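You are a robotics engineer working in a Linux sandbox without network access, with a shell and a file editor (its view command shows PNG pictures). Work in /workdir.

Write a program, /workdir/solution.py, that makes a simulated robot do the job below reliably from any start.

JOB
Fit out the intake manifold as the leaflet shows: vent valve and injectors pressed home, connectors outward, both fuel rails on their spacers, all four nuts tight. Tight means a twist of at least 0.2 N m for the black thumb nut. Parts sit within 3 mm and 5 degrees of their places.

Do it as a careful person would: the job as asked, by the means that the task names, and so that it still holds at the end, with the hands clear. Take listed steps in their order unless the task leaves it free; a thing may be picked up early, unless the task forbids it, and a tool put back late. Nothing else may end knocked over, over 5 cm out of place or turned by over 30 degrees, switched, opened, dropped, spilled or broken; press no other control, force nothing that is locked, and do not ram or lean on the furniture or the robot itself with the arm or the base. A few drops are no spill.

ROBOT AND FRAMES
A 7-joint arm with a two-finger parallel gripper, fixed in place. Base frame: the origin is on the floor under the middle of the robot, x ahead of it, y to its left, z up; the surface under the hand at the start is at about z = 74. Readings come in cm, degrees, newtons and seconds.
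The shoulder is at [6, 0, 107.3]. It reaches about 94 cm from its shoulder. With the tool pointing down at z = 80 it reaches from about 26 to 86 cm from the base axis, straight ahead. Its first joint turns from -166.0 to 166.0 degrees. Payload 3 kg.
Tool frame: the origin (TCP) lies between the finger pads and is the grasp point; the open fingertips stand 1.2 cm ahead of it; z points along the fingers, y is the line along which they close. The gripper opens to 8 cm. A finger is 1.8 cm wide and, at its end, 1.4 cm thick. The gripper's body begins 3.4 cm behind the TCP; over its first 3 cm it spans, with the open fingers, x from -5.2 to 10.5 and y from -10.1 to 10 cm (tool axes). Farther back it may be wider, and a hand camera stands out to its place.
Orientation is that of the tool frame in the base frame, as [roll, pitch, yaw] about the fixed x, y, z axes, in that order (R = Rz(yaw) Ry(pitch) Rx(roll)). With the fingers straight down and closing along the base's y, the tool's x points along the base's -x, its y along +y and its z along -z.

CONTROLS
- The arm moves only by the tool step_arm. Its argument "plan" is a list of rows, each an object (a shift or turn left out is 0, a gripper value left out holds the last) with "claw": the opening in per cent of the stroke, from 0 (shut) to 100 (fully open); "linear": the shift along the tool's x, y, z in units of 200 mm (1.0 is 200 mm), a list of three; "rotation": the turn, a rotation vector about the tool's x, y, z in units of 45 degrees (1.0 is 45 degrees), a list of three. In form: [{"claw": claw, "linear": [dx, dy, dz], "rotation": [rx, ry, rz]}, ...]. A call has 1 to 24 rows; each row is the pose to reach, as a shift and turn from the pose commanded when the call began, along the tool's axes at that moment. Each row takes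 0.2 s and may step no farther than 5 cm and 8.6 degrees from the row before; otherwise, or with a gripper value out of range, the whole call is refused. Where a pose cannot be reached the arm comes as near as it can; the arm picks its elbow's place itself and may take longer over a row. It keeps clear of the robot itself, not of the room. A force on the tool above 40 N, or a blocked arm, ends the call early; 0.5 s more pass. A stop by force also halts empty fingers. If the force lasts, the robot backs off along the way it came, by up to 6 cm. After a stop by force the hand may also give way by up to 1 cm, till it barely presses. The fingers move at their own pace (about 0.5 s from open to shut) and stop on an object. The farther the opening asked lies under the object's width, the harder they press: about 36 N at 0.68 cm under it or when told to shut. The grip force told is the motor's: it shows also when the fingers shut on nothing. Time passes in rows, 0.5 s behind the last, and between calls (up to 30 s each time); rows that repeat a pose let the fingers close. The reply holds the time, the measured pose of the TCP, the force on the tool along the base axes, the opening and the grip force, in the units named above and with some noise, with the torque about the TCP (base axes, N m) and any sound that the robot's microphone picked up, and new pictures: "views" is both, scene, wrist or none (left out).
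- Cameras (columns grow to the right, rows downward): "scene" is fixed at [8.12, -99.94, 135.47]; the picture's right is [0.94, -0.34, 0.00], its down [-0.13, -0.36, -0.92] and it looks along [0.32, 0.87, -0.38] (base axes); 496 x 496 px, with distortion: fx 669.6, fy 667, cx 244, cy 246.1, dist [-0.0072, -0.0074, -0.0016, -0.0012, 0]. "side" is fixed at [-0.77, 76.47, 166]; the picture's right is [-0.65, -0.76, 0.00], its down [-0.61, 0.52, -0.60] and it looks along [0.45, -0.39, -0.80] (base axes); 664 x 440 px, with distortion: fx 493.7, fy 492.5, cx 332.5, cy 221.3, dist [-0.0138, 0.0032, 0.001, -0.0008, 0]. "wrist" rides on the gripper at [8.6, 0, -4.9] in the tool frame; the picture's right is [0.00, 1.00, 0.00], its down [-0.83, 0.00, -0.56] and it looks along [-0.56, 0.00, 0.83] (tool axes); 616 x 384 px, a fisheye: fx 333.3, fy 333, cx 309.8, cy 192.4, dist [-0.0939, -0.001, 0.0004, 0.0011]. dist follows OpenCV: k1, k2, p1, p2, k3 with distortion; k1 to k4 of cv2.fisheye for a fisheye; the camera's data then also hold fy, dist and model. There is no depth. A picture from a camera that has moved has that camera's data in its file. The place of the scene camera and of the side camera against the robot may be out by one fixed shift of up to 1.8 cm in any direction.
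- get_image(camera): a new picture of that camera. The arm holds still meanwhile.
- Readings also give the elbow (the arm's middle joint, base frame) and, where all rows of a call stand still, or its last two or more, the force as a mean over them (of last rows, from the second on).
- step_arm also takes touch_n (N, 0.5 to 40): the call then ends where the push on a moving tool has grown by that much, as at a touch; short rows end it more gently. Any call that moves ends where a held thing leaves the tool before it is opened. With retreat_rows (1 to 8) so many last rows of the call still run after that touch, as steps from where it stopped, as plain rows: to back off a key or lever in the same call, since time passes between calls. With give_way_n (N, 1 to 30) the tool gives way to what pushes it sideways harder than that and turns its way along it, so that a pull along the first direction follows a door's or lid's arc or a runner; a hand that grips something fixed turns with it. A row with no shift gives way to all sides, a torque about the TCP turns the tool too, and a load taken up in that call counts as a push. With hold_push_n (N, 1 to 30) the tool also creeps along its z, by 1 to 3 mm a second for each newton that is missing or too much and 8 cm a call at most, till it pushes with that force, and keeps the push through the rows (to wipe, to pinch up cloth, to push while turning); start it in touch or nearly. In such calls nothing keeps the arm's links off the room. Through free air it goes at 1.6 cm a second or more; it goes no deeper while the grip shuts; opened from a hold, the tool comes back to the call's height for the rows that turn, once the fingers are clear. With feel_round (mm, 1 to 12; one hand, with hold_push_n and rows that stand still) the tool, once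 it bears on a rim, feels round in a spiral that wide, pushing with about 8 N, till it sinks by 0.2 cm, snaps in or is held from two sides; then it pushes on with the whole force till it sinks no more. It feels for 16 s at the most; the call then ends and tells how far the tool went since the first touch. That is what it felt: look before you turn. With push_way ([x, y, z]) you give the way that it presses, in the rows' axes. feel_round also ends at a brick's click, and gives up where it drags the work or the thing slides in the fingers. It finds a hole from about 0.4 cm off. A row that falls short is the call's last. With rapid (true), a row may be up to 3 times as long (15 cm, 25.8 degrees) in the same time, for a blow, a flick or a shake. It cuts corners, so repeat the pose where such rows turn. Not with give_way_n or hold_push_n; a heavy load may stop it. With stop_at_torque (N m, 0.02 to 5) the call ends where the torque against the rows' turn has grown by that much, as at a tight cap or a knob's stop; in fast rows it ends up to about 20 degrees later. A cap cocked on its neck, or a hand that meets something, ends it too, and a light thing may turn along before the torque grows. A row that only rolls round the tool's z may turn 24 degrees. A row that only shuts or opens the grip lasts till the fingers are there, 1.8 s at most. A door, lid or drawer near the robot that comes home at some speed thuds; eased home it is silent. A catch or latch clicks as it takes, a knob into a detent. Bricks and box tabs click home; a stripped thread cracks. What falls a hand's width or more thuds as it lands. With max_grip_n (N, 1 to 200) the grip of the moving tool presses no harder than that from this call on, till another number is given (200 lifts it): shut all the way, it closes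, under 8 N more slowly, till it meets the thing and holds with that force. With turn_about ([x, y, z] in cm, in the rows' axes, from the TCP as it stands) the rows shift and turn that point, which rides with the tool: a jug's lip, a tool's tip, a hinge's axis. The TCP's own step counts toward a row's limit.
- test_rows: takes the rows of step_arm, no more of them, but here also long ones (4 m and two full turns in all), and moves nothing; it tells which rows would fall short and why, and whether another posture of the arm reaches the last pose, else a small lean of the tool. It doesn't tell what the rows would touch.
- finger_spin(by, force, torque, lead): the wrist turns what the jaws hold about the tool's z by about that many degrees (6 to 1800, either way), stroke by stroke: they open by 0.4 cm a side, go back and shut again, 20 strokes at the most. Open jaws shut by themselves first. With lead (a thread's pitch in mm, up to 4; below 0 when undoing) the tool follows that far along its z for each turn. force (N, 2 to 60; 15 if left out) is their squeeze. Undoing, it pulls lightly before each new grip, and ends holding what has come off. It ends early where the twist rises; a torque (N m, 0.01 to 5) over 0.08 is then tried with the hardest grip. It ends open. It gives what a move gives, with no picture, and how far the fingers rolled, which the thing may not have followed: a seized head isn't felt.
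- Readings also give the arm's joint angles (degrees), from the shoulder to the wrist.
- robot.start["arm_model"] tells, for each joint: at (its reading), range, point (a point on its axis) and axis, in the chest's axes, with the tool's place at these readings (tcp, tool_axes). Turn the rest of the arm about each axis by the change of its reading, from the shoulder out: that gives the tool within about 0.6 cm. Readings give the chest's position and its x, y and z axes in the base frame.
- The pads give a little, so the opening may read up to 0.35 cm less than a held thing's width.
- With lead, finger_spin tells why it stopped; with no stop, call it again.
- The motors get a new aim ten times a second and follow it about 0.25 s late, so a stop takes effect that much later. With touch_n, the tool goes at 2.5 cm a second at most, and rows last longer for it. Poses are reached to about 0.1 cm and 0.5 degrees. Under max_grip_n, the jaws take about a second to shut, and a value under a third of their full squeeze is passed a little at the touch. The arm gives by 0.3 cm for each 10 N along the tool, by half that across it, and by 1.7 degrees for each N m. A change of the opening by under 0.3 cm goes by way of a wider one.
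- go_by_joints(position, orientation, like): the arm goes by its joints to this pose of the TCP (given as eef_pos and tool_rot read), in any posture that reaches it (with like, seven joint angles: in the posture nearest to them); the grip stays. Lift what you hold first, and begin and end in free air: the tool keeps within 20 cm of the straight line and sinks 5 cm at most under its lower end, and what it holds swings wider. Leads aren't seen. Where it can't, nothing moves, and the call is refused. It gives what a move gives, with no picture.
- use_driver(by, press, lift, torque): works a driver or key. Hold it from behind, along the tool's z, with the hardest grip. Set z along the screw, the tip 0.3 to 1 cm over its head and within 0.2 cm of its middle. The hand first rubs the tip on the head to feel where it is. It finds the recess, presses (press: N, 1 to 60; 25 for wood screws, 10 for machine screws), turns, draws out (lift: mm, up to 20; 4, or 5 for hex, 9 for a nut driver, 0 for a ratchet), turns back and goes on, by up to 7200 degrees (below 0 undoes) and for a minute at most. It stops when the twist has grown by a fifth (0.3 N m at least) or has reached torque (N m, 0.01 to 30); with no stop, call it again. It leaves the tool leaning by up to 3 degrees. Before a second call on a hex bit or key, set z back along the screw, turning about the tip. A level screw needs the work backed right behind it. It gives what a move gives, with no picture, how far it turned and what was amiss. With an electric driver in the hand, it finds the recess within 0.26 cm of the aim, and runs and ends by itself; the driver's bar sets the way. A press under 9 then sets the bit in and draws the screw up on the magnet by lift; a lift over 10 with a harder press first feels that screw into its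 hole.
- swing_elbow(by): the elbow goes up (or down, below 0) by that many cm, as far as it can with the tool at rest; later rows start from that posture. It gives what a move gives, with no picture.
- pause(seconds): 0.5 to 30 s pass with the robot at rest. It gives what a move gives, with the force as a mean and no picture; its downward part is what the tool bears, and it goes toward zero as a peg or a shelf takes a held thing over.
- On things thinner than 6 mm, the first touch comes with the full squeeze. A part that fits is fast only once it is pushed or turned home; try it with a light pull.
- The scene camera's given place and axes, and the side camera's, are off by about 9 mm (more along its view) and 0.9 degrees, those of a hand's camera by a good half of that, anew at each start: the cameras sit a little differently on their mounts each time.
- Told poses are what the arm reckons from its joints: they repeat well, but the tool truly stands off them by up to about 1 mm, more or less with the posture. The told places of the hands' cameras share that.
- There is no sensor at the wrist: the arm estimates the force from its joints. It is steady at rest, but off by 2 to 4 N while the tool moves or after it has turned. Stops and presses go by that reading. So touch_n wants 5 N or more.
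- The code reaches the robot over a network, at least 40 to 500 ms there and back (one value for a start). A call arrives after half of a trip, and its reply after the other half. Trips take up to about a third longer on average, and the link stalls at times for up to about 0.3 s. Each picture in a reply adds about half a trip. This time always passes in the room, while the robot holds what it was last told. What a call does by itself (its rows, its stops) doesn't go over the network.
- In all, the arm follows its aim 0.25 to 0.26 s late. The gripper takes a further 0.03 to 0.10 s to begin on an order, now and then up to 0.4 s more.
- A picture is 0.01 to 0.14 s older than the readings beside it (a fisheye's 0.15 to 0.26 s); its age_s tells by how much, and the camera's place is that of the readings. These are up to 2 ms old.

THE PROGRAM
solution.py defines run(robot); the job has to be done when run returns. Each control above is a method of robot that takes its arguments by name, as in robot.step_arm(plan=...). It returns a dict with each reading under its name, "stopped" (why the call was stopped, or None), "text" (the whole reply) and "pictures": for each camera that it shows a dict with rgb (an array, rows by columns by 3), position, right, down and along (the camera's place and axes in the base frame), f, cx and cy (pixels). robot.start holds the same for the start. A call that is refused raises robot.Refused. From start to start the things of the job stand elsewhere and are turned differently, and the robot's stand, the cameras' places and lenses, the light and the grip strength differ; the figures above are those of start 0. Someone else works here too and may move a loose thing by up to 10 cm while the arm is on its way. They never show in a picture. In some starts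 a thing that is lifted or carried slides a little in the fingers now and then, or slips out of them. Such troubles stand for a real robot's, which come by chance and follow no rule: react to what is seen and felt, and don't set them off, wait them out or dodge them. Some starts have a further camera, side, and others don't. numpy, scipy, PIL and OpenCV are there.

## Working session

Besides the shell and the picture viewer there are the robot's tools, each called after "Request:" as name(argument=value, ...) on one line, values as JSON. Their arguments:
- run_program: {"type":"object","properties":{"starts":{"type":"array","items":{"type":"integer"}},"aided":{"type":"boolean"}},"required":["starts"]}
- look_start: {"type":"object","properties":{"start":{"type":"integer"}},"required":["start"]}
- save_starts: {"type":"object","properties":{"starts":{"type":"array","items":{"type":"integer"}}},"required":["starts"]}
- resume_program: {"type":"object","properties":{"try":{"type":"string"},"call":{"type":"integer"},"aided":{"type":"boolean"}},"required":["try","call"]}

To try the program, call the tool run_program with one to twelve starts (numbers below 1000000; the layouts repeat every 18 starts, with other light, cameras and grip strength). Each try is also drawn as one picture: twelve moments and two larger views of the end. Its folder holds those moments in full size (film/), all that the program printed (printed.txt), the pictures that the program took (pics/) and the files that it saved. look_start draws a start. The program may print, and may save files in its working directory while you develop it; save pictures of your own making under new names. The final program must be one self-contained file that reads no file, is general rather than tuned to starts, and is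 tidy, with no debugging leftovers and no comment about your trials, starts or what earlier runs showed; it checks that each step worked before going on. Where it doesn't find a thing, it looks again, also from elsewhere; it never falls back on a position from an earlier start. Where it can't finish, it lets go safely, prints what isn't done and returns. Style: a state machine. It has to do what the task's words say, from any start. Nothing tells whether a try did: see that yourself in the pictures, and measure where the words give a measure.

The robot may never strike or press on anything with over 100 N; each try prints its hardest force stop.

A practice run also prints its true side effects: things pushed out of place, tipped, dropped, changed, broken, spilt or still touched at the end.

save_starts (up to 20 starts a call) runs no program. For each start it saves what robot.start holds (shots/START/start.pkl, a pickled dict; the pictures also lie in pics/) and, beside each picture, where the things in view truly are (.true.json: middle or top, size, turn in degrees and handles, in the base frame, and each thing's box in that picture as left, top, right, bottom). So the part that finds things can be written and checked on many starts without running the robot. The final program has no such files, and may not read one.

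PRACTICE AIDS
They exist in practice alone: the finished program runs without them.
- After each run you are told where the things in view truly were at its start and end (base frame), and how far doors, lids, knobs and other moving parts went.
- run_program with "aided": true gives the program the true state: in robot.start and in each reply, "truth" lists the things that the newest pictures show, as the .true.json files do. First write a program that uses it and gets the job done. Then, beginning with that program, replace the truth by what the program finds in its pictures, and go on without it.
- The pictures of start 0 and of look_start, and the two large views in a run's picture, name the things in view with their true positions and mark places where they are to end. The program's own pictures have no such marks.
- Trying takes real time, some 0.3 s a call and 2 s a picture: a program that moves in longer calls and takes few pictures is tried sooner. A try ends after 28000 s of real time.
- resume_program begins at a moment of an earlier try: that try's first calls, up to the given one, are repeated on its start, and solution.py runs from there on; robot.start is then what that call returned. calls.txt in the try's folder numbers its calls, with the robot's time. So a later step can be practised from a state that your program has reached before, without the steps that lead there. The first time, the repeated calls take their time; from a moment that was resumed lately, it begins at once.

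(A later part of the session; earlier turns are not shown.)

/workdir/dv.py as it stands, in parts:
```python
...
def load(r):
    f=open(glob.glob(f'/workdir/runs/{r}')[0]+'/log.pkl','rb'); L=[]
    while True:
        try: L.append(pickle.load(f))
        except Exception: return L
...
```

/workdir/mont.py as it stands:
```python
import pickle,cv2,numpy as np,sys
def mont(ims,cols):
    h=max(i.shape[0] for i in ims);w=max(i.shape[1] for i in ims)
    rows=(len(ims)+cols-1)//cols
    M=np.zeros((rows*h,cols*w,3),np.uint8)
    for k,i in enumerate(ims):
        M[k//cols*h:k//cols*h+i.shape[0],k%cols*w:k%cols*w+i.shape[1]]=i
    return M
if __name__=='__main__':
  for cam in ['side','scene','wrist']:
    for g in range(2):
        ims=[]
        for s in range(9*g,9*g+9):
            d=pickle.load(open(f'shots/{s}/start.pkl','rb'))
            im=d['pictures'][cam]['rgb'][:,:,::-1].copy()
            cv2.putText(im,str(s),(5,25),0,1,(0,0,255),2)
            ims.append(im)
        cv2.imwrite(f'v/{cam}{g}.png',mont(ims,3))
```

```bash
cd /workdir; cat ed.py; cat ls.py; cat t2.py; cat fv.py
```

```text
def sub(p,*pairs):
    p='/workdir/src/'+p if '/' not in p else p; s=open(p).read()
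    for a,b in zip(pairs[::2],pairs[1::2]):
        assert s.count(a)==1,(s.count(a),a); s=s.replace(a,b)
    open(p,'w').write(s)
def fn(p,name,new):
    """replace a def (method or function) by new text"""
    import re
    p='/workdir/src/'+p; s=open(p).read(); m=list(re.finditer(r'^( *)def %s\('%name,s,re.M)); assert len(m)==1,(name,len(m)); m=m[0]
    e=re.compile(r'\n+(?= {0,%d}\S)|\n*\Z'%len(m[1])).search(s,m.end())
    open(p,'w').write((s[:m.start()]+new.strip('\n') if new.strip() else s[:m.start()].rstrip('\n'))+s[e.start():])
import sys,re
# ls.py run [from:to call] [v]: compact log ; default only anomalies
run=sys.argv[1]; a,b=map(int,sys.argv[2].split(':')) if len(sys.argv)>2 else (0,9999); mode=sys.argv[3] if len(sys.argv)>3 else 's'
n=0; out=''
def sq(l): return re.sub(r'\[ ','[',re.sub(r' +\]',']',re.sub(r' +',' ',l)))
for l in open(f'runs/{run}/log.txt'):
    l=l.rstrip(); m=re.match(r'  #(\d+)',l)
    if m: n=int(m[1])
    if not a<=n<=b: continue
    if m:
        if mode=='v': out+='\n '+sq(re.sub(r" t=\S+|'|,|\{'stops so far[^}]*\}|, 'stops so far[^}]*|stopped in ",'',l)).replace('the force on the tool changed by as much as was','TOUCH')[:170]
        continue
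    l=sq(l)
    if mode in 'vn': out+='\n'+l; continue
    w=l.split()
    if not w: continue
    if w[0]=='==':
        if w[1]=='PICK': out+='\n%d %s'%(n,w[-2][:3])
        elif w[1] not in('CHOOSE','RIGHT','FIT','CHECK','RECOVER'): out+=' '+w[1]
    elif w[0]=='confirm': out+=' %s%s%s'%(w[2],'/1' if w[1]=='1' else '',re.search(r'at (\[.*?\] t\d+)',l)[1])
    elif w[0]=='grasp': out+=' %s %s%s'%(w[1],w[-2],w[-1] if w[-1]!='r0' else '')
    elif w[0]=='hold': out+=' H%s/%.0f'%(w[1][1:],float(re.search(r'slant (\S+)',l)[1]))
    elif w[0]=='placing': out+=' >%s'%w[1]
    elif w[0]=='line': pass
    elif w[0]=='felt': out+=' felt'
    elif w[0]=='home': out+=' '+l.replace('home True ','')
    elif w[0]=='check': out+=' '+l.split(' at ')[0].replace('check 0','C')+(' '+w[-1] if 'TRUE' in l else '')
    else: out+=' | '+l
print(out.replace('-0.','-.').replace(' 0.',' .').replace('[0.','[.'))
from dv import *
import time
SH={s.name:s for s in (INJECTOR,VALVE,SPACER,NUT,RAIL,RACK,BOARD,BLOCK,LEAFLET,PEGS)}
class R0: pass
def world(s):
    p,R,mat,T=pickle.load(open(f'tmp/w{s}.pkl','rb')); w=World(Pose(p,R)); w.mat=mat
    w.things+=[Thing(SH[n],Pose(p,R)) for n,p,R in T]
    r=R0(); r.start=pickle.load(open(f'shots/{s}/start.pkl','rb')); arm=Arm(r)
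    return w,arm,Planner(w,arm)
def desc(w,o):
    R=w.frame.R.T@o.R
    return 'h%d p%d r%d'%(heading(np.cross(R[:,1],UP)),np.degrees(np.arcsin(R[2,0])),np.degrees(np.arcsin(R[2,1])))
def at(arm,o): arm.aim=arm.pose=o; arm.joints=arm.chain.inverse([o])[0][0]
def rt(pl,goal,gap,t=None,h=None):
    w=pl.world; t0=time.time()
    try: P=pl.route(goal,gap,t,h)
    except Setback as e: return ' NOROUTE'
    dt=time.time()-t0; at(pl.arm,goal); L=w.frame.local(stack(P)[0]); q,st=pl.chain.inverse(P)
    return ' [z%.0f v%.0f%s%s %.1fs]'%(L[:,2].max(),L[len(L)//2,1],' hz%.1f'%pl.hazard(P,t.shape,h) if h else '',' NOREACH%d'%np.isinf(st).sum() if np.isinf(st).any() else '',dt)
if __name__=='__main__':
 for s in (map(int,sys.argv[1:]) if sys.argv[1:] else sorted(int(f[5:-4]) for f in glob.glob('tmp/w*.pkl'))):
  w,arm,pl=world(s); print('start',s); T=time.time(); steps=leaflet_steps(); acc=[]
  for seats in steps:
    sh=seats[0].shape; acc+=seats
    for t in w.loose(sh):
        t.hemmed=sh is not RAIL and pl.hemmed_in(t,acc)
        if t.hemmed:
            g=pl.grasp(t,[]); print('  hemmed',sh.name,w.frame.local(t.middle).round(0)[:2],g and (round(g.cost,1),desc(w,g.pose)))
            if g and sh is not INJECTOR: at(arm,g.pose); arm.gap=g.width; h=g.pose.inverse()@t.pose; t.pose=pl.free_place(t,h)@h; print('    to',w.frame.local(t.middle).round())
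  for seats in steps:
    sh=seats[0].shape
    for t in sorted(w.loose(sh),key=lambda t:norm(t.middle-arm.chain.shoulder) if sh is RAIL else clearance([Pose(t.middle)],PROBE,[w.casting],30.)[0]):
        at(arm,pl.viewpoint(w.frame(8*UP),19))
        t0=time.time(); g=pl.grasp(t,seats); dt=time.time()-t0
        o='  %s %s r%d t%d %.1fs'%(sh.name,w.frame.local(t.middle).round(0)[:2],norm(level(t.middle-arm.chain.shoulder)),angle(t.pose.axis,UP),dt)
        seat=seats[0]
        if g:
            o+=' c%.1f %s z%.1f w%.1f/%.1f %s'%(g.cost,desc(w,g.pose),g.pose.p[2]-w.bench,g.width,g.opening,g.direct); arm.gap=g.width
            o+=rt(pl,g.pose.shifted(-7*g.pose.axis),g.opening); at(arm,g.pose.shifted(3*UP)); h=top_first(sh,g.pose.inverse()@t.pose)
            if g.direct:
                if sh is RAIL: h=squared(h)
                c,d=pl.righting(t,h,seats); h2=h if d is None else pivoted(h,d); d2=pl.righting(t,h2,seats)[1]; h2=h2 if d2 is None else pivoted(h,d2); p=pl.placing(t,h2,seats); seat=p.seat
                o+=' | %d->%s c%.1f %s %s'%(slant(h),str(d)+'>'+str(d2),c,seat.pose.p[:2].round(),desc(w,p.pose))
                if d is not None:
                    try: P=pl.stroke(t,h,d); o+=rt(pl,P[0],g.width,t,h)
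                    except Setback as e: o+=' NOSTROKE'
                o+=rt(pl,p.pose.shifted((seat.depth+2)*UP),g.width,t,h2)
                if sh is NUT:
                    try: pl.coaxial(w.frame(seat.pose.p+2.5*UP),4,[t,w.manifold])
                    except Setback: o+=' NOCOAX'
            elif sh is RAIL:
                at(arm,g.pose); t0=time.time(); P=pl.towing(t,seats); o+=' x%.1f tow %s %.1fs'%(t.pose.local(g.pose.p)[0],P and norm(P[-1].p-g.pose.p),time.time()-t0)
            else: f=pl.free_place(t,h); o+=' to %s'%w.frame.local(f.p).round()+rt(pl,f.shifted(3*UP),g.width,t,h)
        else: o+=' NONE'
        if len(sys.argv)==2 or not g or g.cost>5 or 'NO' in o or dt>4: print(o,flush=True)
        seats=[x for x in seats if x is not seat]; t.seat=seat; t.pose=w.frame@seat.pose
  print('  total %.0f s'%(time.time()-T))
from dv import *
# fv.py run filter(kind:name) [from:to] size cols : overlays of logged fits
SH={s.name:s for s in (INJECTOR,VALVE,SPACER,NUT,RAIL,RACK,BOARD,BLOCK,LEAFLET,PEGS)}
def pk(f):
    f=open(f,'rb'); L=[]
    while True:
        try: L.append(pickle.load(f))
        except Exception: return L
def state(run,n):
    d=[x for x in pk(f'runs/{run}/states.pkl') if x['n']<=n][-1]
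    w=World(Pose(*d['frame'])); w.mat=d['mat']; steps=leaflet_steps(); seats=sum(steps,[])
    for s,x in zip(seats,d['done']): s.done=x
    for nm,p,k in d['things']:
        w.things.append(Thing(SH[nm],Pose(*p))); w.things[-1].seat=None if k is None else seats[k]
    si=Sight.__new__(Sight); si.world=w; si.gain=d['gain']
    return w,si,Pose(*d['mount']),steps
if __name__=='__main__':
    run=sys.argv[1]; kind,name=sys.argv[2].split(':'); a,b=map(int,sys.argv[3].split(':')); V=views(run); ims=[]
    for n,k,nm,p,R in pk(f'runs/{run}/fits.pkl'):
        if k.startswith(kind) and name in nm and a<=n<=b:
            w,si,m,_=state(run,n); pose=Pose(p,R); sk=[t for t in w.things if t.shape.name==nm]
            for v in [v for v in V if v.n<=n][-(2 if k.startswith('check') else 1):]:
                v.remount(m); ims.append(label(overlay(si,SH[nm],pose,v,sk,int(sys.argv[4])),'%d %s'%(n,k)))
    save(mont(ims,int(sys.argv[5])))
```

```bash
cd /workdir && ls runs | tail -30; grep -h "finger_spin" runs/013*/log.txt | cut -c1-700 | head -12
```

```text
006_start3
006_start4
006_start5
006_start6
006_start7
006_start8
006_start9
007_start0
007_start18
008_start1
008_start18
008_start36
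008_start5
009_start18
009_start36
009_start5
010_start0
010_start18
010_start36
010_start54
011_start0
011_start18
011_start36
012_start3
012_start5
013_start12
013_start3
013_start5
013_start8
014_start12
  #383 finger_spin {'by': 1800, 'force': 15, 'torque': 0.3, 'lead': 1.0} t=1155/1325(71.6) p=[42.74, 18.48, 89.03] F=[-2.9, 2.0, -3.6] gap=3.92/0  {'fingers rolled': 1200.0, 'strokes': 7}
  #384 finger_spin {'by': 1800, 'force': 15, 'torque': 0.3, 'lead': 1.0} t=1220/1434(108.6) p=[42.76, 18.37, 88.61] F=[-1.4, 2.6, -3.7] gap=3.92/0  {'fingers rolled': 890.0, 'strokes': 6}
  #385 finger_spin {'by': 1800, 'force': 15, 'torque': 0.3, 'lead': 1.0} t=1258/1493(59.9) p=[42.79, 18.38, 88.59] F=[-0.2, 2.0, -2.5] gap=3.98/0 the twist at the wrist rose to the torque asked for {'fingers rolled': 236.0, 'strokes': 4}
```

```bash
cd /workdir && for r in $(ls runs | grep ^013); do echo "## $r"; python3 ls.py $r | tail -8 | cut -c1-260; done; cat dv.py | head -80
```

```text
## 013_start12
307 spa .83[31.6 6.2 2.2] t1 c0.2 p0 >c0.2 H.88/0 [.03 -.02 .13] C.83 [-.02 .07 -.15] [1.1 .8 -.1] y129.0/135
321 spa .87[43.2 -7.1 1.5] t0 c0.2 p0 >c0.3 H.88/-1 [-.04 -.01 .11] C.79 [.04 .07 -.16] [.8 .3 .] y178.0/135
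335 rai .73/1[-22.2 22.3 1.2] t0 c0.9 p0 >c0.1 H.71/-0 felt [.4 -.54 .09] C.74 [-.02 -.06 -.43] [-3.1 .2 -.] y135.0/-45
351 rai .70/1[34.2 19. 1.2] t0 c0.5 p0 >c0.9 H.70/1 H.73/0 felt [.06 -.21 .09] C.72 [.02 .04 -.51] [.1 . .1] y-45.0/135
368 nut .83[11.6 -17.2 .8] t1 c1.1 p-19 >c0.3 H.82/20 felt [-.17 . .51] TIGHTEN C.72 [-.04 -.02 -.09] [-. .4 -.1]
388 nut .69[3.6 -17.8 .5] t8 c5.2 p49 | SETBACK the fingers missed the nut
397 nut .65[3.5 -17.7 .8] t0 c2.2 p-19 | SETBACK the fingers missed the nut
407 nut .40[3.5 -17.8 .8] t1 .78/1[3.7 -17.9 .8] t1 c4.5 p-19 | SETBACK the fingers missed the nut LEAVE
## 013_start3
255 inj .73[-50. 14. .9] t90 c2.9 p0 H.82/-24 H.86/12 >c2.6 H.82/11 [-.06 .01 -.17] snap C.66 [-.11 -.02 -.06] [-.3 .2 -3.] y42.0/-138
287 spa .87[12.2 -18.4 1.5] t0 c0.1 p0 >c0.0 H.91/-1 felt [-.02 -.07 .06] C.84 [.03 .06 -.12] [2.5 -.3 .3] y178.0/45
302 spa .85[30.6 -18.6 1.5] t0 c0.0 p0 | SETBACK the spacer slipped out
311 spa .88[32.3 -19.8 .7] t89 c4.0 p9 H.90/26 >c0.5 H.88/26 felt [.04 .13 .1] C.82 [-.1 -.11 -.07] [-2.2 -.7 -.] y161.0/-135
331 spa .87[38.2 -13.3 1.5] t0 c0.0 p0 >c0.0 H.88/-0 [-.02 -.04 .07] C.80 [-.15 -.1 -.04] [-1.8 2.2 .2]
345 spa .85[39.9 8.3 1.5] t1 c0.6 p-9 >c0.3 H.82/9 [-.01 -.04 .14] C.82 [.1 -.04 -.12] [.9 -.7 .1]
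361 rai .74/1[-22.8 21.2 1.2] t0 c0.2 p0 >c0.2 H.77/4 H.78/4 felt [-. .14 .09] C.77 [.06 -.02 -.51] [-1.5 -.2 -.1] y45.0/-135
378 rai .67/1[21.9 21.4 1.2] t0 c3.0 p-9r-13 >c0.4 H.71/11 home False [.09 .13 1.26] | SETBACK the fuel rail does not go home MOVE_ASIDE | Traceback (most recent call last): |  File "solution.py", line 1841, in run |  try: job.run() |  ~~~~~~~^^ |  File "solut
## 013_start5
128 inj .77[-43. -6.1 .9] t90 c9.0 p0 MOVE_ASIDE
139 inj .67[-43.4 -2.7 .9] t90 c1.5 p0 | SETBACK the injector slipped out
149 inj .68[-43.9 12.1 .9] t91 c2.0 p9 H.84/15 >c0.4 H.81/15 [.08 -.09 -.16] snap C.65 [-.09 -.12 -.14] [-.6 .4 -.4] y-45.0/135
173 inj .71[-42.9 -14.3 .9] t90 c1.5 p0 H.76/-22 >c0.6 H.80/-22 [.05 -.06 .03] snap C.68 [-.02 -.13 -.2] [-.3 .3 -2.5] y-47.0/133
195 inj .71[47.9 -12. .8] t90 c2.9 p0r-4 | SETBACK the injector slipped out
206 inj .67[-50. 6.1 .8] t90 c2.3 p0 H.76/69 H.85/21 H.83/-10 >c0.8 H.84/-10 [.1 -.07 -.19] snap C.70 [-.01 -.04 -.16] [.1 -. .1] y-44.0/135
241 inj .67[-52.2 -11.7 .9] t90 c1.4 p0 H.77/-20 >c0.4 H.81/-20 [-. .1 .09] snap C.68 [-.04 -.06 -.18] [.4 .1 2.4] y-42.0/137 SURVEY
279 inj .66[-50.7 -4.7 .9] t90 c1.4 p0 H.75/-19 >c0.5 H.82/-19 [.01 -.02 -.02] snap C.68 [-.04 -.05 -.06] [-.6 .4 2.] y137.0/-43 SURVEY SURVEY LEAVE
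## 013_start8
219 inj .74[-50.2 18.9 .5] t89 c2.6 p9 H.83/18 H.81/-14 >c0.6 H.81/-15 [-.09 .18 -.38] snap C.69 [. -.06 -.15] [-.1 . -.5] y-45.0/134
251 inj .69[-52.9 -.6 .9] t90 c2.9 p-9 H.79/-16 H.85/11 H.85/1 MOVE_ASIDE
279 inj .69[-45.9 4. 3.3] t1 c0.6 p19 >c0.4 H.80/-19 H.82/-18 felt [-.17 .05 -.29] snap C.67 [-.07 -.07 -.17] [-1.2 .5 -.4] y135.0/-45
299 spa .80[-.7 13.8 1.5] t0 c1.9 p29 >c0.7 H.89/-30 [.05 -.05 .09] C.81 [-.02 -.15 -.11] [-2.7 1.2 -.2] y-6.0/-45
313 spa | SETBACK no clear way
315 spa | SETBACK no clear way
317 spa | SETBACK no clear way
319 spa | SETBACK no clear way LEAVE
"""dev helpers: load logs as Views using the src modules"""
import sys,glob,pickle,types,os,cv2,numpy as np
from mont import mont
np.set_printoptions(precision=2,suppress=True,linewidth=170)
S=types.ModuleType('S'); sys.modules['S']=S; S.LOG=sys.stdout; S.note=lambda *a,**k:print(*a)
for f in sorted(glob.glob('/workdir/src/*.py')): exec(compile(open(f).read(),f,'exec'),S.__dict__)
globals().update({k:v for k,v in S.__dict__.items() if not k.startswith('__')})
def load(r):
    f=open(glob.glob(f'/workdir/runs/{r}')[0]+'/log.pkl','rb'); L=[]
    while True:
        try: L.append(pickle.load(f))
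        except Exception: return L
def toolpose(o): return Pose(o['eef_pos'],Rotation.from_euler('xyz',o['tool_rot'],degrees=True).as_matrix())
def views(r,mount=None):
    out=[]
    for o in (load(r) if isinstance(r,str) else r):
        if 'wrist' in o.get('pictures',{}):
            v=View(o['pictures']['wrist'],toolpose(o),o['finger_gap'],mount or Pose()); v.tag=o['tag']; v.o=o; v.n=o.get('n'); out.append(v)
    return out
def bgr(a,gam=1): return np.ascontiguousarray((255*(np.clip(a,0,255)/255.)**gam).astype(np.uint8)[...,::-1])
def save(im,n='a'): cv2.imwrite(f'/workdir/v/{n}.png',im)
def plane(v,c,w,h,res,ex,ey,grid=0,gam=0.7):
    u=(np.arange(int(w/res)+1)*res-w/2); t=(np.arange(int(h/res)+1)*res-h/2)
    im=bgr(v.sample(v.project(np.array(c)+u[None,:,None]*np.array(ex)+t[:,None,None]*np.array(ey))),gam)
    if grid:
        for a in np.arange(-int(w/2/grid),int(w/2/grid)+1)*grid:
            for b in np.arange(-int(h/2/grid),int(h/2/grid)+1)*grid:
                cv2.circle(im,(int(round((a+w/2)/res)),int(round((b+h/2)/res))),2 if a==0 or b==0 else 1,(255,0,255),-1)
    return im
def label(im,t): cv2.putText(im,str(t),(3,14),0,.5,(0,0,255),1); return im
SUR={int(d.split('start')[1]):os.path.basename(d) for d in glob.glob('/workdir/runs/00[56]_start*')}
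SUR=dict(sorted(SUR.items()))
def P6(x): return Pose(x[:3],Rotation.from_rotvec(x[3:6],degrees=True).as_matrix())
def survey(s):
    x=pickle.load(open('/workdir/cals.pkl','rb'))[s]
    return views(SUR[s],P6(x)),Pose(x[6:9],turn(UP,x[9]))
def overlay(si,shape,pose,v,skipped=(),size=300,half=None,gam=.75,im=None):
    pts,n,miss,w=si.edges(shape,pose,v,0.15,skipped); u=v.project(pts); c=v.project(pose(shape.middle))
    half=half or max(20,1.15*abs(v.project(pose(shape.points))-c).max()); k=size/2/half
    A=np.array([[k,0,size/2-k*c[0]],[0,k,size/2-k*c[1]]])
    im=cv2.warpAffine(bgr(v.rgb*si.gain,gam),A,(size,size),flags=cv2.INTER_CUBIC)
    for p,m,ww in zip(u@A[:,:2].T+A[:,2],miss,w): cv2.circle(im,(int(p[0]*16),int(p[1]*16)),12,(255,0,255) if ww>.3 and abs(m)<1.5 else (0,0,255),-1,cv2.LINE_AA,4)
    return im
def scene(s):
    x=pickle.load(open('/workdir/cals2.pkl','rb'))[s]
    V=[v for v in views(SUR[s],P6(x)) if v.tag!='shut']; w=World(Pose(x[6:9],turn(UP,x[9])))
    return V,w,Sight(w,[v for v in V if v.tag=='scan2'][0]),P6(x)
```

```bash
cd /workdir && python3 ls.py 013_start12 386:420 v | cut -c1-200; python3 fv.py 013_start12 confirm:nut 360:420 250 5
```

```text
  #386 4 p=[42.76 18.31 93.58] F=[.2 -.2 -2.9] gap=3.98/0
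== CHECK nut t=1259
  #387 6P p=[38.62 18.72 97.97] F=[-1.1 1.7 -1.8] gap=7.99/0
  #388 11P p=[46.69 20.42 97.95] F=[-1.1 -.1 -3.5] gap=7.99/0
check .72 [-.04 -.02 -.09] [-. .4 -.1] at [11.2 -7.8 13.6] t0
== CHOOSE nut t=1265
== PICK nut t=1265
  #389 22P p=[29.15 14.9 103.14] F=[.1 .5 -.6] gap=3.98/0 {out of reach approached as far as the arm can: row 15 (row 15: joint 2 4 at its end (1 is at the shoulder); s
confirm 3 .69 [.4 7.9] at [3.6 -17.8 .5] t8
grasp c5.2 w2.6/4.0 True [3.5 -17.7 1.7] h-59 p49 r0
  #390 24 p=[28.92 11.92 119.11] F=[-2.2 2.4 -2.7] gap=3.98/0
  #391 11 p=[28.97 11.79 111.92] F=[-1.1 2.4 -3.6] gap=3.98/0 {out of reach approached as far as the arm can: "row 3 (row 3: the arm would meet the robots body; short by 4
  #392 15 {touch_n: 7} p=[28.97 11.78 111.92] F=[.1 .0 .0] gap=3.98/0 {out of reach approached as far as the arm can: "row 1 (row 1: the arm would meet the robots body;
  #393 1 {max_grip_n: 200} p=[28.97 11.78 111.92] F=[.5 .2 -.4] gap=0.00/33
  #394 1 p=[28.97 11.78 111.92] F=[.9 .1 -.2] gap=4.00/0
  #395 16 p=[28.97 11.78 111.92] F=[.8 .2 -.2] gap=4.00/0 {out of reach approached as far as the arm can: "row 1 (row 1: the arm would meet the robots body; short by 2.
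SETBACK the fingers missed the nut
== RECOVER nut t=1287
  #396 13P p=[29.46 17.52 94.75] F=[.3 .1 .6] gap=8.01/0
  #397 21P p=[30.65 15.83 94.72] F=[1.4 -2.7 2.4] gap=8.01/0
== CHOOSE nut t=1296
== PICK nut t=1296
  #398 22P p=[29.27 15.01 103.02] F=[1.8 -1.2 2.0] gap=4.00/0 {out of reach approached as far as the arm can: row 15 (row 15: joint 2 4 at its end (1 is at the shoulder); 
confirm 3 .65 [.02 14.64] at [3.5 -17.7 .8] t0
grasp c2.2 w2.6/4.0 True [3.5 -17.7 2.] h105 p-19 r0
  #399 12 p=[29.21 14.78 103.11] F=[2.0 -.8 1.7] gap=4.00/0 {out of reach approached as far as the arm can: row 6 (row 6: joint 2 4 at its end (1 is at the shoulder); sho
  #400 24 {touch_n: 7} p=[29.31 14.87 102.67] F=[.2 .7 1.4] gap=4.00/0 {out of reach approached as far as the arm can: row 2 (row 2: joint 2 4 at its end (1 is at the sh
  #401 24 {touch_n: 7} p=[29.44 14.96 102.24] F=[-.1 .0 -.9] gap=4.00/0 {out of reach approached as far as the arm can: row 2 (row 2: joint 2 4 at its end (1 is at the 
  #402 8 {touch_n: 7} p=[29.55 15.06 101.98] F=[-.7 .5 1.0] gap=4.00/0 {out of reach approached as far as the arm can: row 2 (row 2: joint 2 4 at its end (1 is at the sh
  #403 1 {max_grip_n: 200} p=[29.56 15.05 101.99] F=[-1.9 -.2 .6] gap=0.00/33
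  #404 1 p=[29.56 15.05 101.99] F=[-2.0 -.3 .5] gap=4.00/0
  #405 10 p=[29.56 15.05 101.99] F=[-1.6 -.3 .9] gap=4.00/0 {out of reach approached as far as the arm can: row 1 (row 1: joint 2 4 at its end (1 is at the shoulder); sh
SETBACK the fingers missed the nut
== RECOVER nut t=1316
  #406 16P p=[29.43 17.5 94.74] F=[-1.4 -1.2 -2.1] gap=8.01/0
  #407 21P p=[30.62 15.82 94.73] F=[-.1 -.7 -.7] gap=8.01/0
== CHOOSE nut t=1325
== PICK nut t=1325
  #408 21P p=[29.11 14.94 103.16] F=[-.3 -.2 .1] gap=4.00/0 {out of reach approached as far as the arm can: row 14 (row 14: joint 2 4 at its end (1 is at the shoulder);
confirm 3 .40 [.02 8.02] at [3.5 -17.8 .8] t1
confirm 1 .78 [.3 10.07] at [3.7 -17.9 .8] t1
grasp c4.5 w2.6/4.0 True [3.7 -17.9 1.8] h105 p-19 r0
  #409 12 p=[29.23 14.63 103.01] F=[1.2 -.1 .5] gap=4.00/0 {out of reach approached as far as the arm can: row 6 (row 6: joint 2 4 at its end (1 is at the shoulder); sho
  #410 24 {touch_n: 7} p=[29.4 14.76 102.57] F=[-1.0 -.2 -.1] gap=4.00/0 {out of reach approached as far as the arm can: row 2 (row 2: joint 2 4 at its end (1 is at the 
  #411 24 {touch_n: 7} p=[29.49 14.76 102.13] F=[1.7 .2 1.1] gap=4.00/0 {out of reach approached as far as the arm can: row 2 (row 2: joint 2 4 at its end (1 is at the sh
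  #412 8 {touch_n: 7} p=[29.62 14.8 101.94] F=[-.6 .4 .7] gap=4.00/0 {out of reach approached as far as the arm can: row 2 (row 2: joint 2 4 at its end (1 is at the sho
  #413 1 {max_grip_n: 200} p=[29.61 14.79 101.95] F=[-.1 .1 -.6] gap=0.00/34
  #414 1 p=[29.61 14.79 101.95] F=[-.4 -.2 -.8] gap=4.00/0
  #415 10 p=[29.61 14.79 101.95] F=[-.2 .0 -.5] gap=4.00/0 {out of reach approached as far as the arm can: row 1 (row 1: joint 2 4 at its end (1 is at the shoulder); sh
SETBACK the fingers missed the nut
== RECOVER nut t=1346
  #416 17P p=[29.39 17.37 94.7] F=[-2.3 -.5 -1.7] gap=8.01/0
  #417 21P p=[30.58 15.6 94.76] F=[-1.5 -1.3 .3] gap=8.01/0
== CHOOSE nut t=1356
== LEAVE nut t=1356
  #418 12 p=[39.84 31.5 110.48] F=[-1.3 -1.6 -1.1] gap=8.01/0
```

View /workdir/v/a.png

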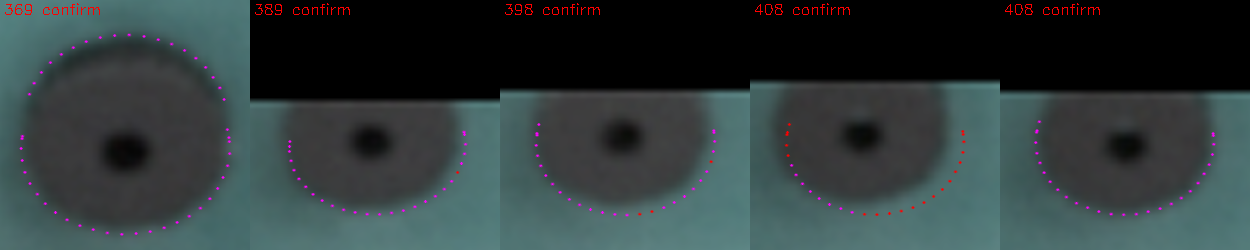

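```bash
cd /workdir && ls runs/013_start12 | head; cat runs/013_start12/printed.txt | head -20; python3 - <<'E'
from dv import *
L=load('013_start12')
for o in L:
    if o.get('call')=='finger_spin': print(o['text'][:1500]); print()
o=L[388]
for t in o['truth']: 
    if 'nut' in t['name']: print(t)
L=load('014_start12')
for o in L:
    if o.get('call')=='go_by_joints': print(o['n'],o['time_s']-L[o['n']-1]['time_s'],o['joint angles'],L[o['n']-1]['joint angles'])
E
```

```text
calls.txt
film
film.png
fits.pkl
log.pkl
log.txt
pics
printed.txt
solution.py
states.pkl
Not done: 3 x nut
time_s: 1155.0
eef_pos: [42.74, 18.48, 89.03]
tool_rot: [-179.9, -0.4, 58.6]
wrist_force: [-2.9, 2.0, -3.6]
mean force: [-2.21, 1.15, -4.29]
torque: [-0.25, 0.0, 0.81]
finger_gap: 3.92
grip_force: 0.0
joint angles: [-53.6, -22.7, 86.1, 151.9, 40.6, 36.7, 119.1]
elbow: [5.69, 14.29, 136.72]
chest position: [-0.0, 0.01, 107.3]
chest axes: [[1.0, 0.0, 0.0], [0.0, 1.0, 0.0], [0.0, 0.0, 1.0]]
fingers rolled: 1200.0
strokes: 7

time_s: 1219.7
eef_pos: [42.76, 18.37, 88.61]
tool_rot: [-179.5, -1.1, 68.2]
wrist_force: [-1.4, 2.6, -3.7]
mean force: [-1.29, 2.09, -3.52]
torque: [-0.2, 0.04, 0.77]
finger_gap: 3.92
grip_force: 0.1
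joint angles: [-50.8, -12.6, 81.3, 153.5, 27.2, 30.8, 118.4]
elbow: [8.72, 9.6, 138.39]
chest position: [-0.0, 0.01, 107.3]
chest axes: [[1.0, 0.0, 0.0], [0.0, 1.0, 0.0], [0.0, 0.0, 1.0]]
fingers rolled: 890.0
strokes: 6

time_s: 1257.7
eef_pos: [42.79, 18.38, 88.59]
tool_rot: [178.8, -0.3, -170.2]
wrist_force: [-0.2, 2.0, -2.5]
mean force: [-0.2, 2.02, -2.46]
torque: [-0.22, 0.07, 0.46]
finger_gap: 3.98
grip_force: 0.0
joint angles: [-23.8, -3.8, 51.4, 154.1, 8.9, 28.5, 9.8]
elbow: [11.39, 4.73, 139.2]
chest position: [-0.0, 0.01, 107.3]
chest axes: [[1.0, 0.0, 0.0], [0.0, 1.0, 0.0], [0.0, 0.0, 1.0]]
fingers rolled: 236.0
strokes: 4
stopped: the twist at the wrist rose to the torque asked for

{'name': 'black thumb nut', 'centre': [61.6, -5.1, 74.8], 'size': [2.6, 2.6, 1.7], 'yaw': 38.0, 'tilt': 0, 'foot_top_z': [74.0, 75.7]}
{'name': 'black thumb nut', 'centre': [52.7, -5.3, 74.8], 'size': [2.6, 2.6, 1.7], 'yaw': 125.0, 'tilt': 0, 'foot_top_z': [74.0, 75.7]}
7 3.1000000000000014 [-19.4, -20.1, -0.6, 151.3, -0.3, 48.8, -169.7] [46.7, -45.4, -64.2, 148.0, -45.4, 64.4, -135.1]
8 7.399999999999999 [-21.9, -20.1, 2.0, 151.3, 0.7, 48.8, 99.6] [-19.4, -20.1, -0.6, 151.3, -0.3, 48.8, -169.7]
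9 3.5 [-48.7, 5.1, -1.3, 123.3, 0.3, 51.7, 0.0] [-21.9, -20.1, 2.0, 151.3, 0.7, 48.8, 99.6]
10 2.3000000000000043 [-68.6, -20.5, -1.6, 166.2, -0.9, 34.2, 0.8] [-48.7, 5.1, -1.3, 123.3, 0.3, 51.7, 0.0]Traceback (most recent call last):
  File "<stdin>", line 10, in <module>
KeyError: 'time_s'
```

```bash
cd /workdir && python3 ls.py 013_start12 333:386 v | cut -c1-170; cat tb.py; python3 tb.py 013_start12 | head -30
```

```text
  #333 4 p=[26.96 34.37 91.16] F=[.9 -.6 .1] gap=2.40/0
== CHECK spacer t=945
  #334 7P p=[26.81 30.24 94.86] F=[.1 .3 .3] gap=7.96/0
  #335 11P p=[29.21 38.1 94.74] F=[-.2 -.5 -1.8] gap=7.96/0
check .79 [.04 .07 -.16] [.8 .3 .] at [-11.2 -7.8 10.3] t1 TRUE [.2 -.13 .02] t0 y178.0/135
== CHOOSE spacer t=950
== PICK fuel rail t=950
  #336 14P p=[37.94 64.59 82.9] F=[1.6 -.6 .6] gap=3.63/0
confirm 1 .73 [.43 .12] at [-22.2 22.3 1.2] t0 TRUE [.55 .13 .06] t0 y-47.0/133
grasp c0.9 w2.1/3.6 True [-24.2 21.2 1.9] h177 p0 r0
  #337 4 p=[38.25 64.04 82.94] F=[.4 -.2 1.5] gap=3.63/0
  #338 15 {touch_n: 7} p=[38.32 64.07 75.96] F=[1.6 -.8 -.4] gap=3.63/0
  #339 1 {max_grip_n: 200} p=[38.28 64.04 75.97] F=[1.3 .0 .0] gap=2.20/43
  #340 5 p=[38.29 64.07 79.97] F=[1.2 1.1 -5.1] gap=2.20/42
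== RIGHT fuel rail t=964
== FIT fuel rail t=964
placing c0.1 [. 10.2 10.8] [2. 10.2 12.7] h0 p0 r0
  #341 24 p=[48.77 40.79 98.05] F=[-.4 1.2 -6.3] gap=2.20/43
  #342 5 p=[48.96 37.77 91.47] F=[-.5 1.3 -6.2] gap=2.20/43
  #343 5P p=[48.99 37.74 89.96] F=[-1.3 1.5 -7.0] gap=2.20/42
hold .71 True [2.01 .12 .04] slant -.5 [.09 1.67] at [-. 9.1 15.2] t1 TRUE [.65 -.08 .07] t0 y135.0/-45
line up [.08 .06 -.01] [.06 1.67]
  #344 3 p=[48.96 37.65 89.55] F=[-.2 1.1 -5.9] gap=2.20/43
  #345 11 {touch_n: 5} p=[48.97 37.7 88.86] F=[-.1 .3 -3.2] gap=2.20/43 row 8: TOUCH aske
  #346 4 {hold_push_n: 8 feel_round: 4 push_way: [-.006981260297961551 -.026176310394108244 .9996329640317008]} p=[49.39 37.16 86.37] F=[-.8 1.3 -3.2] gap=2.20/43 row 
felt [.39 -.51 -.4]
  #347 3 {touch_n: 8} p=[49.4 37.13 86.86] F=[.7 -1.9 -4.4] gap=2.20/43
home True [.4 -.54 .09]
  #348 1 p=[49.41 37.15 86.87] F=[-1.5 -1.2 1.2] gap=3.08/0
  #349 4 p=[49.46 36.94 92.37] F=[-.8 -1.5 -1.5] gap=3.08/0
== CHECK fuel rail t=994
  #350 15P p=[43.83 35.49 96.36] F=[.2 -2.6 1.5] gap=8.01/0
  #351 10P p=[50.01 41.23 96.27] F=[-.4 -1.2 .2] gap=8.01/0
check .74 [-.02 -.06 -.43] [-3.1 .2 -.] at [-. 9. 11.6] t3 TRUE [.05 -.05 .14] t0 y135.0/-45
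== CHOOSE fuel rail t=1002
== PICK fuel rail t=1002
  #352 15P p=[76.9 23.67 82.92] F=[-.3 -1.3 -.7] gap=3.54/0
confirm 1 .70 [.53 .08] at [34.2 19. 1.2] t0 TRUE [.66 -.16 .06] t0 y138.0/-42
grasp c0.5 w2.1/3.6 True [32.1 20.1 1.9] h2 p0 r0
  #353 4 p=[77.33 23.38 82.99] F=[-1.1 -2.1 -.2] gap=3.54/0
  #354 15 {touch_n: 7} p=[77.3 23.37 76.0] F=[.8 -.6 -.7] gap=3.54/0
  #355 1 {max_grip_n: 200} p=[77.3 23.36 76.01] F=[1.1 -.2 -.6] gap=2.20/43
  #356 5 p=[77.3 23.32 79.98] F=[.5 1.5 -4.4] gap=2.20/43
== RIGHT fuel rail t=1016
== FIT fuel rail t=1016
placing c0.9 [. -10.2 10.8] [2. -10.2 12.8] h179 p0 r0
  #357 23 p=[38.14 24.77 92.0] F=[2.1 -.5 -1.0] gap=2.20/42
  #358 3 p=[34.61 23.29 91.49] F=[1.7 -1.5 -.4] gap=2.20/44
  #359 5P p=[34.59 23.36 90.01] F=[2.0 .1 -.8] gap=2.20/43
hold .70 False [-1.25 .08 .15] slant 1.0 [.78 2.09] at [.7 -9. 15.1] t2 TRUE [-.14 .03 -.] t0 y-45.0/135
line up [-.05 -.05 -.] [.74 2.09]
  #360 4P p=[34.09 23.83 90.09] F=[1.9 -.2 -.6] gap=2.20/43
hold .73 True [-1.24 .1 .08] slant .4 [.07 .61] at [. -9.1 15.3] t1 TRUE [-.2 .03 .05] t2 y-45.0/135
line up [-.06 -.06 -.] [.06 .61]
  #361 3 p=[34.04 23.82 89.61] F=[1.9 -.5 -1.0] gap=2.20/43
  #362 11 {touch_n: 5} p=[34.08 23.84 88.7] F=[.4 .1 -3.4] gap=2.20/43 row 9: TOUCH aske
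  #363 4 {hold_push_n: 8 feel_round: 4 push_way: [-.0 -.03141075907812868 .9995065603657315]} p=[34.1 23.66 86.43] F=[.6 1.0 -4.1] gap=2.20/43 row 4: it sank and bears
felt [.06 -.18 -.4]
  #364 3 {touch_n: 8} p=[34.1 23.63 86.92] F=[1.7 .3 -5.8] gap=2.20/43
home True [.06 -.21 .09]
  #365 1 p=[34.1 23.64 86.93] F=[-.2 -.1 -1.4] gap=3.08/0
  #366 4 p=[34.24 23.73 92.42] F=[-.2 -1.7 -.6] gap=3.08/0
== CHECK fuel rail t=1041
  #367 8P p=[34.88 21.59 96.38] F=[-1.9 .7 -1.0] gap=8.01/0
  #368 13P p=[37.3 28.49 96.26] F=[-1.2 -.2 -2.4] gap=8.01/0
check .72 [.02 .04 -.51] [.1 . .1] at [-. -9.1 11.5] t0 TRUE [.13 -.06 .02] t0 y-45.0/135
== CHOOSE fuel rail t=1048
== PICK nut t=1048
  #369 19P p=[35.2 9.53 96.96] F=[-1.0 .3 -.9] gap=4.00/0 {out of reach approached as far as the arm can: "row 13 (row 13: the arm would meet the robots body; short by 1
confirm 3 .83 [.07 3.32] at [11.6 -17.2 .8] t1
grasp c1.1 w2.6/4.0 True [11.6 -17.2 1.8] h104 p-19 r0
  #370 7 p=[35.08 9.51 82.39] F=[-.1 1.0 -1.3] gap=4.00/0
  #371 15 {touch_n: 7} p=[36.26 11.48 75.75] F=[-1.5 -.2 -.6] gap=4.00/0
  #372 1 {max_grip_n: 200} p=[36.26 11.48 75.75] F=[-1.2 .0 -.3] gap=2.49/43
  #373 5 p=[36.27 11.48 79.79] F=[-.1 -1.9 .2] gap=2.49/43
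== RIGHT nut t=1062
== FIT nut t=1062
placing c0.3 [11.18 -7.8 12.8] [11.3 -7.8 14.6] h-140 p-19 r0
  #374 19 p=[42.85 18.38 92.43] F=[.1 -1.6 .6] gap=2.49/42
  #375 5P p=[42.83 18.4 90.93] F=[.9 -1.8 1.4] gap=2.49/43
hold .82 True [-.15 .05 -.04] slant 19.8 [.1 .25] at [11.2 -7.9 16.] t0
line up [.03 -.16 -.01] [.08 .25]
  #376 3 p=[42.88 18.33 90.49] F=[-.3 -1.8 .9] gap=2.49/43
  #377 10 {touch_n: 5} p=[42.91 18.3 90.09] F=[.8 1.5 .4] gap=2.49/43 row 5: TOUCH aske
  #378 4 {hold_push_n: 8 feel_round: 4 push_way: [.34202014332566877 -.004920196575087117 .939679739711968]} p=[42.75 18.38 89.12] F=[1.3 .5 .6] gap=2.49/43 row 4: it
felt [-.17 . .51]
home True [-.17 . .51]
  #379 1 p=[42.75 18.38 89.12] F=[1.6 .0 -.6] gap=3.39/0
  #380 4 p=[44.59 18.15 94.31] F=[.6 .5 -.1] gap=3.39/0
== TIGHTEN nut t=1080
  #381 6 p=[42.78 18.47 91.95] F=[.3 -.4 .0] gap=3.98/0
  #382 6 {touch_n: 7} p=[42.74 18.54 89.42] F=[1.0 .5 .5] gap=3.98/0
  #383 finger_spin {by: 1800 force: 15 torque: .3 lead: 1.0} p=[42.74 18.48 89.03] F=[-2.9 2.0 -3.6] gap=3.92/0 {fingers rolled: 1200.0 strokes: 7}
  #384 finger_spin {by: 1800 force: 15 torque: .3 lead: 1.0} p=[42.76 18.37 88.61] F=[-1.4 2.6 -3.7] gap=3.92/0 {fingers rolled: 890.0 strokes: 6}
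  #385 finger_spin {by: 1800 force: 15 torque: .3 lead: 1.0} p=[42.79 18.38 88.59] F=[-.2 2.0 -2.5] gap=3.98/0 the twist at the wrist rose to the torque asked for {finge
  #386 4 p=[42.76 18.31 93.58] F=[.2 -.2 -2.9] gap=3.98/0
== CHECK nut t=1259
import sys,collections
from fv import pk
for run in sys.argv[1:]:
    L=[d for d in pk(f'runs/{run}/log.pkl') if 'time_s' in d]; T=collections.Counter(); N=collections.Counter(); P=collections.Counter()
    for a,b in zip(L,L[1:]): T[b['tag']]+=b['time_s']-a['time_s']; N[b['tag']]+=1; P[b['tag']]+=bool(b.get('pictures'))
    print(run,' '.join('%s %d s/%d/%dP'%(k,T[k],N[k],P[k]) for k in T))
    print(' q3',' '.join('%s%d'%(b['tag'][0],b['joint angles'][2]) for a,b in zip(L[1:],L) if a['tag']!=b['tag']))
013_start12 LOCATE 48 s/13/13P PICK 388 s/119/22P FIT 358 s/155/17P CHECK 107 s/32/32P MOVE_ASIDE 41 s/12/4P RECOVER 43 s/9/8P RIGHT 189 s/71/13P TIGHTEN 179 s/6/0P LEAVE 4 s/1/0P
 q3 s3 L-13 P-19 F-4 C-2 P1 M45 P34 M30 P46 R25 P14 R14 F20 C1 P24 R-6 F8 C13 P25 R-17 F7 C7 P40 R18 F49 C37 P37 R38 F53 C113 P129 R137 F126 C138 P148 R107 F75 C61 P52 R42 F51 C43 P59 F71 C46 P32 F53 C51 P33 F63 C40 P24 F64 C55 P47 F33 C38 P16 F50 C65 P42 F52 T47 C55 P6 R27 P-58 R-64 P-58 R-64
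```

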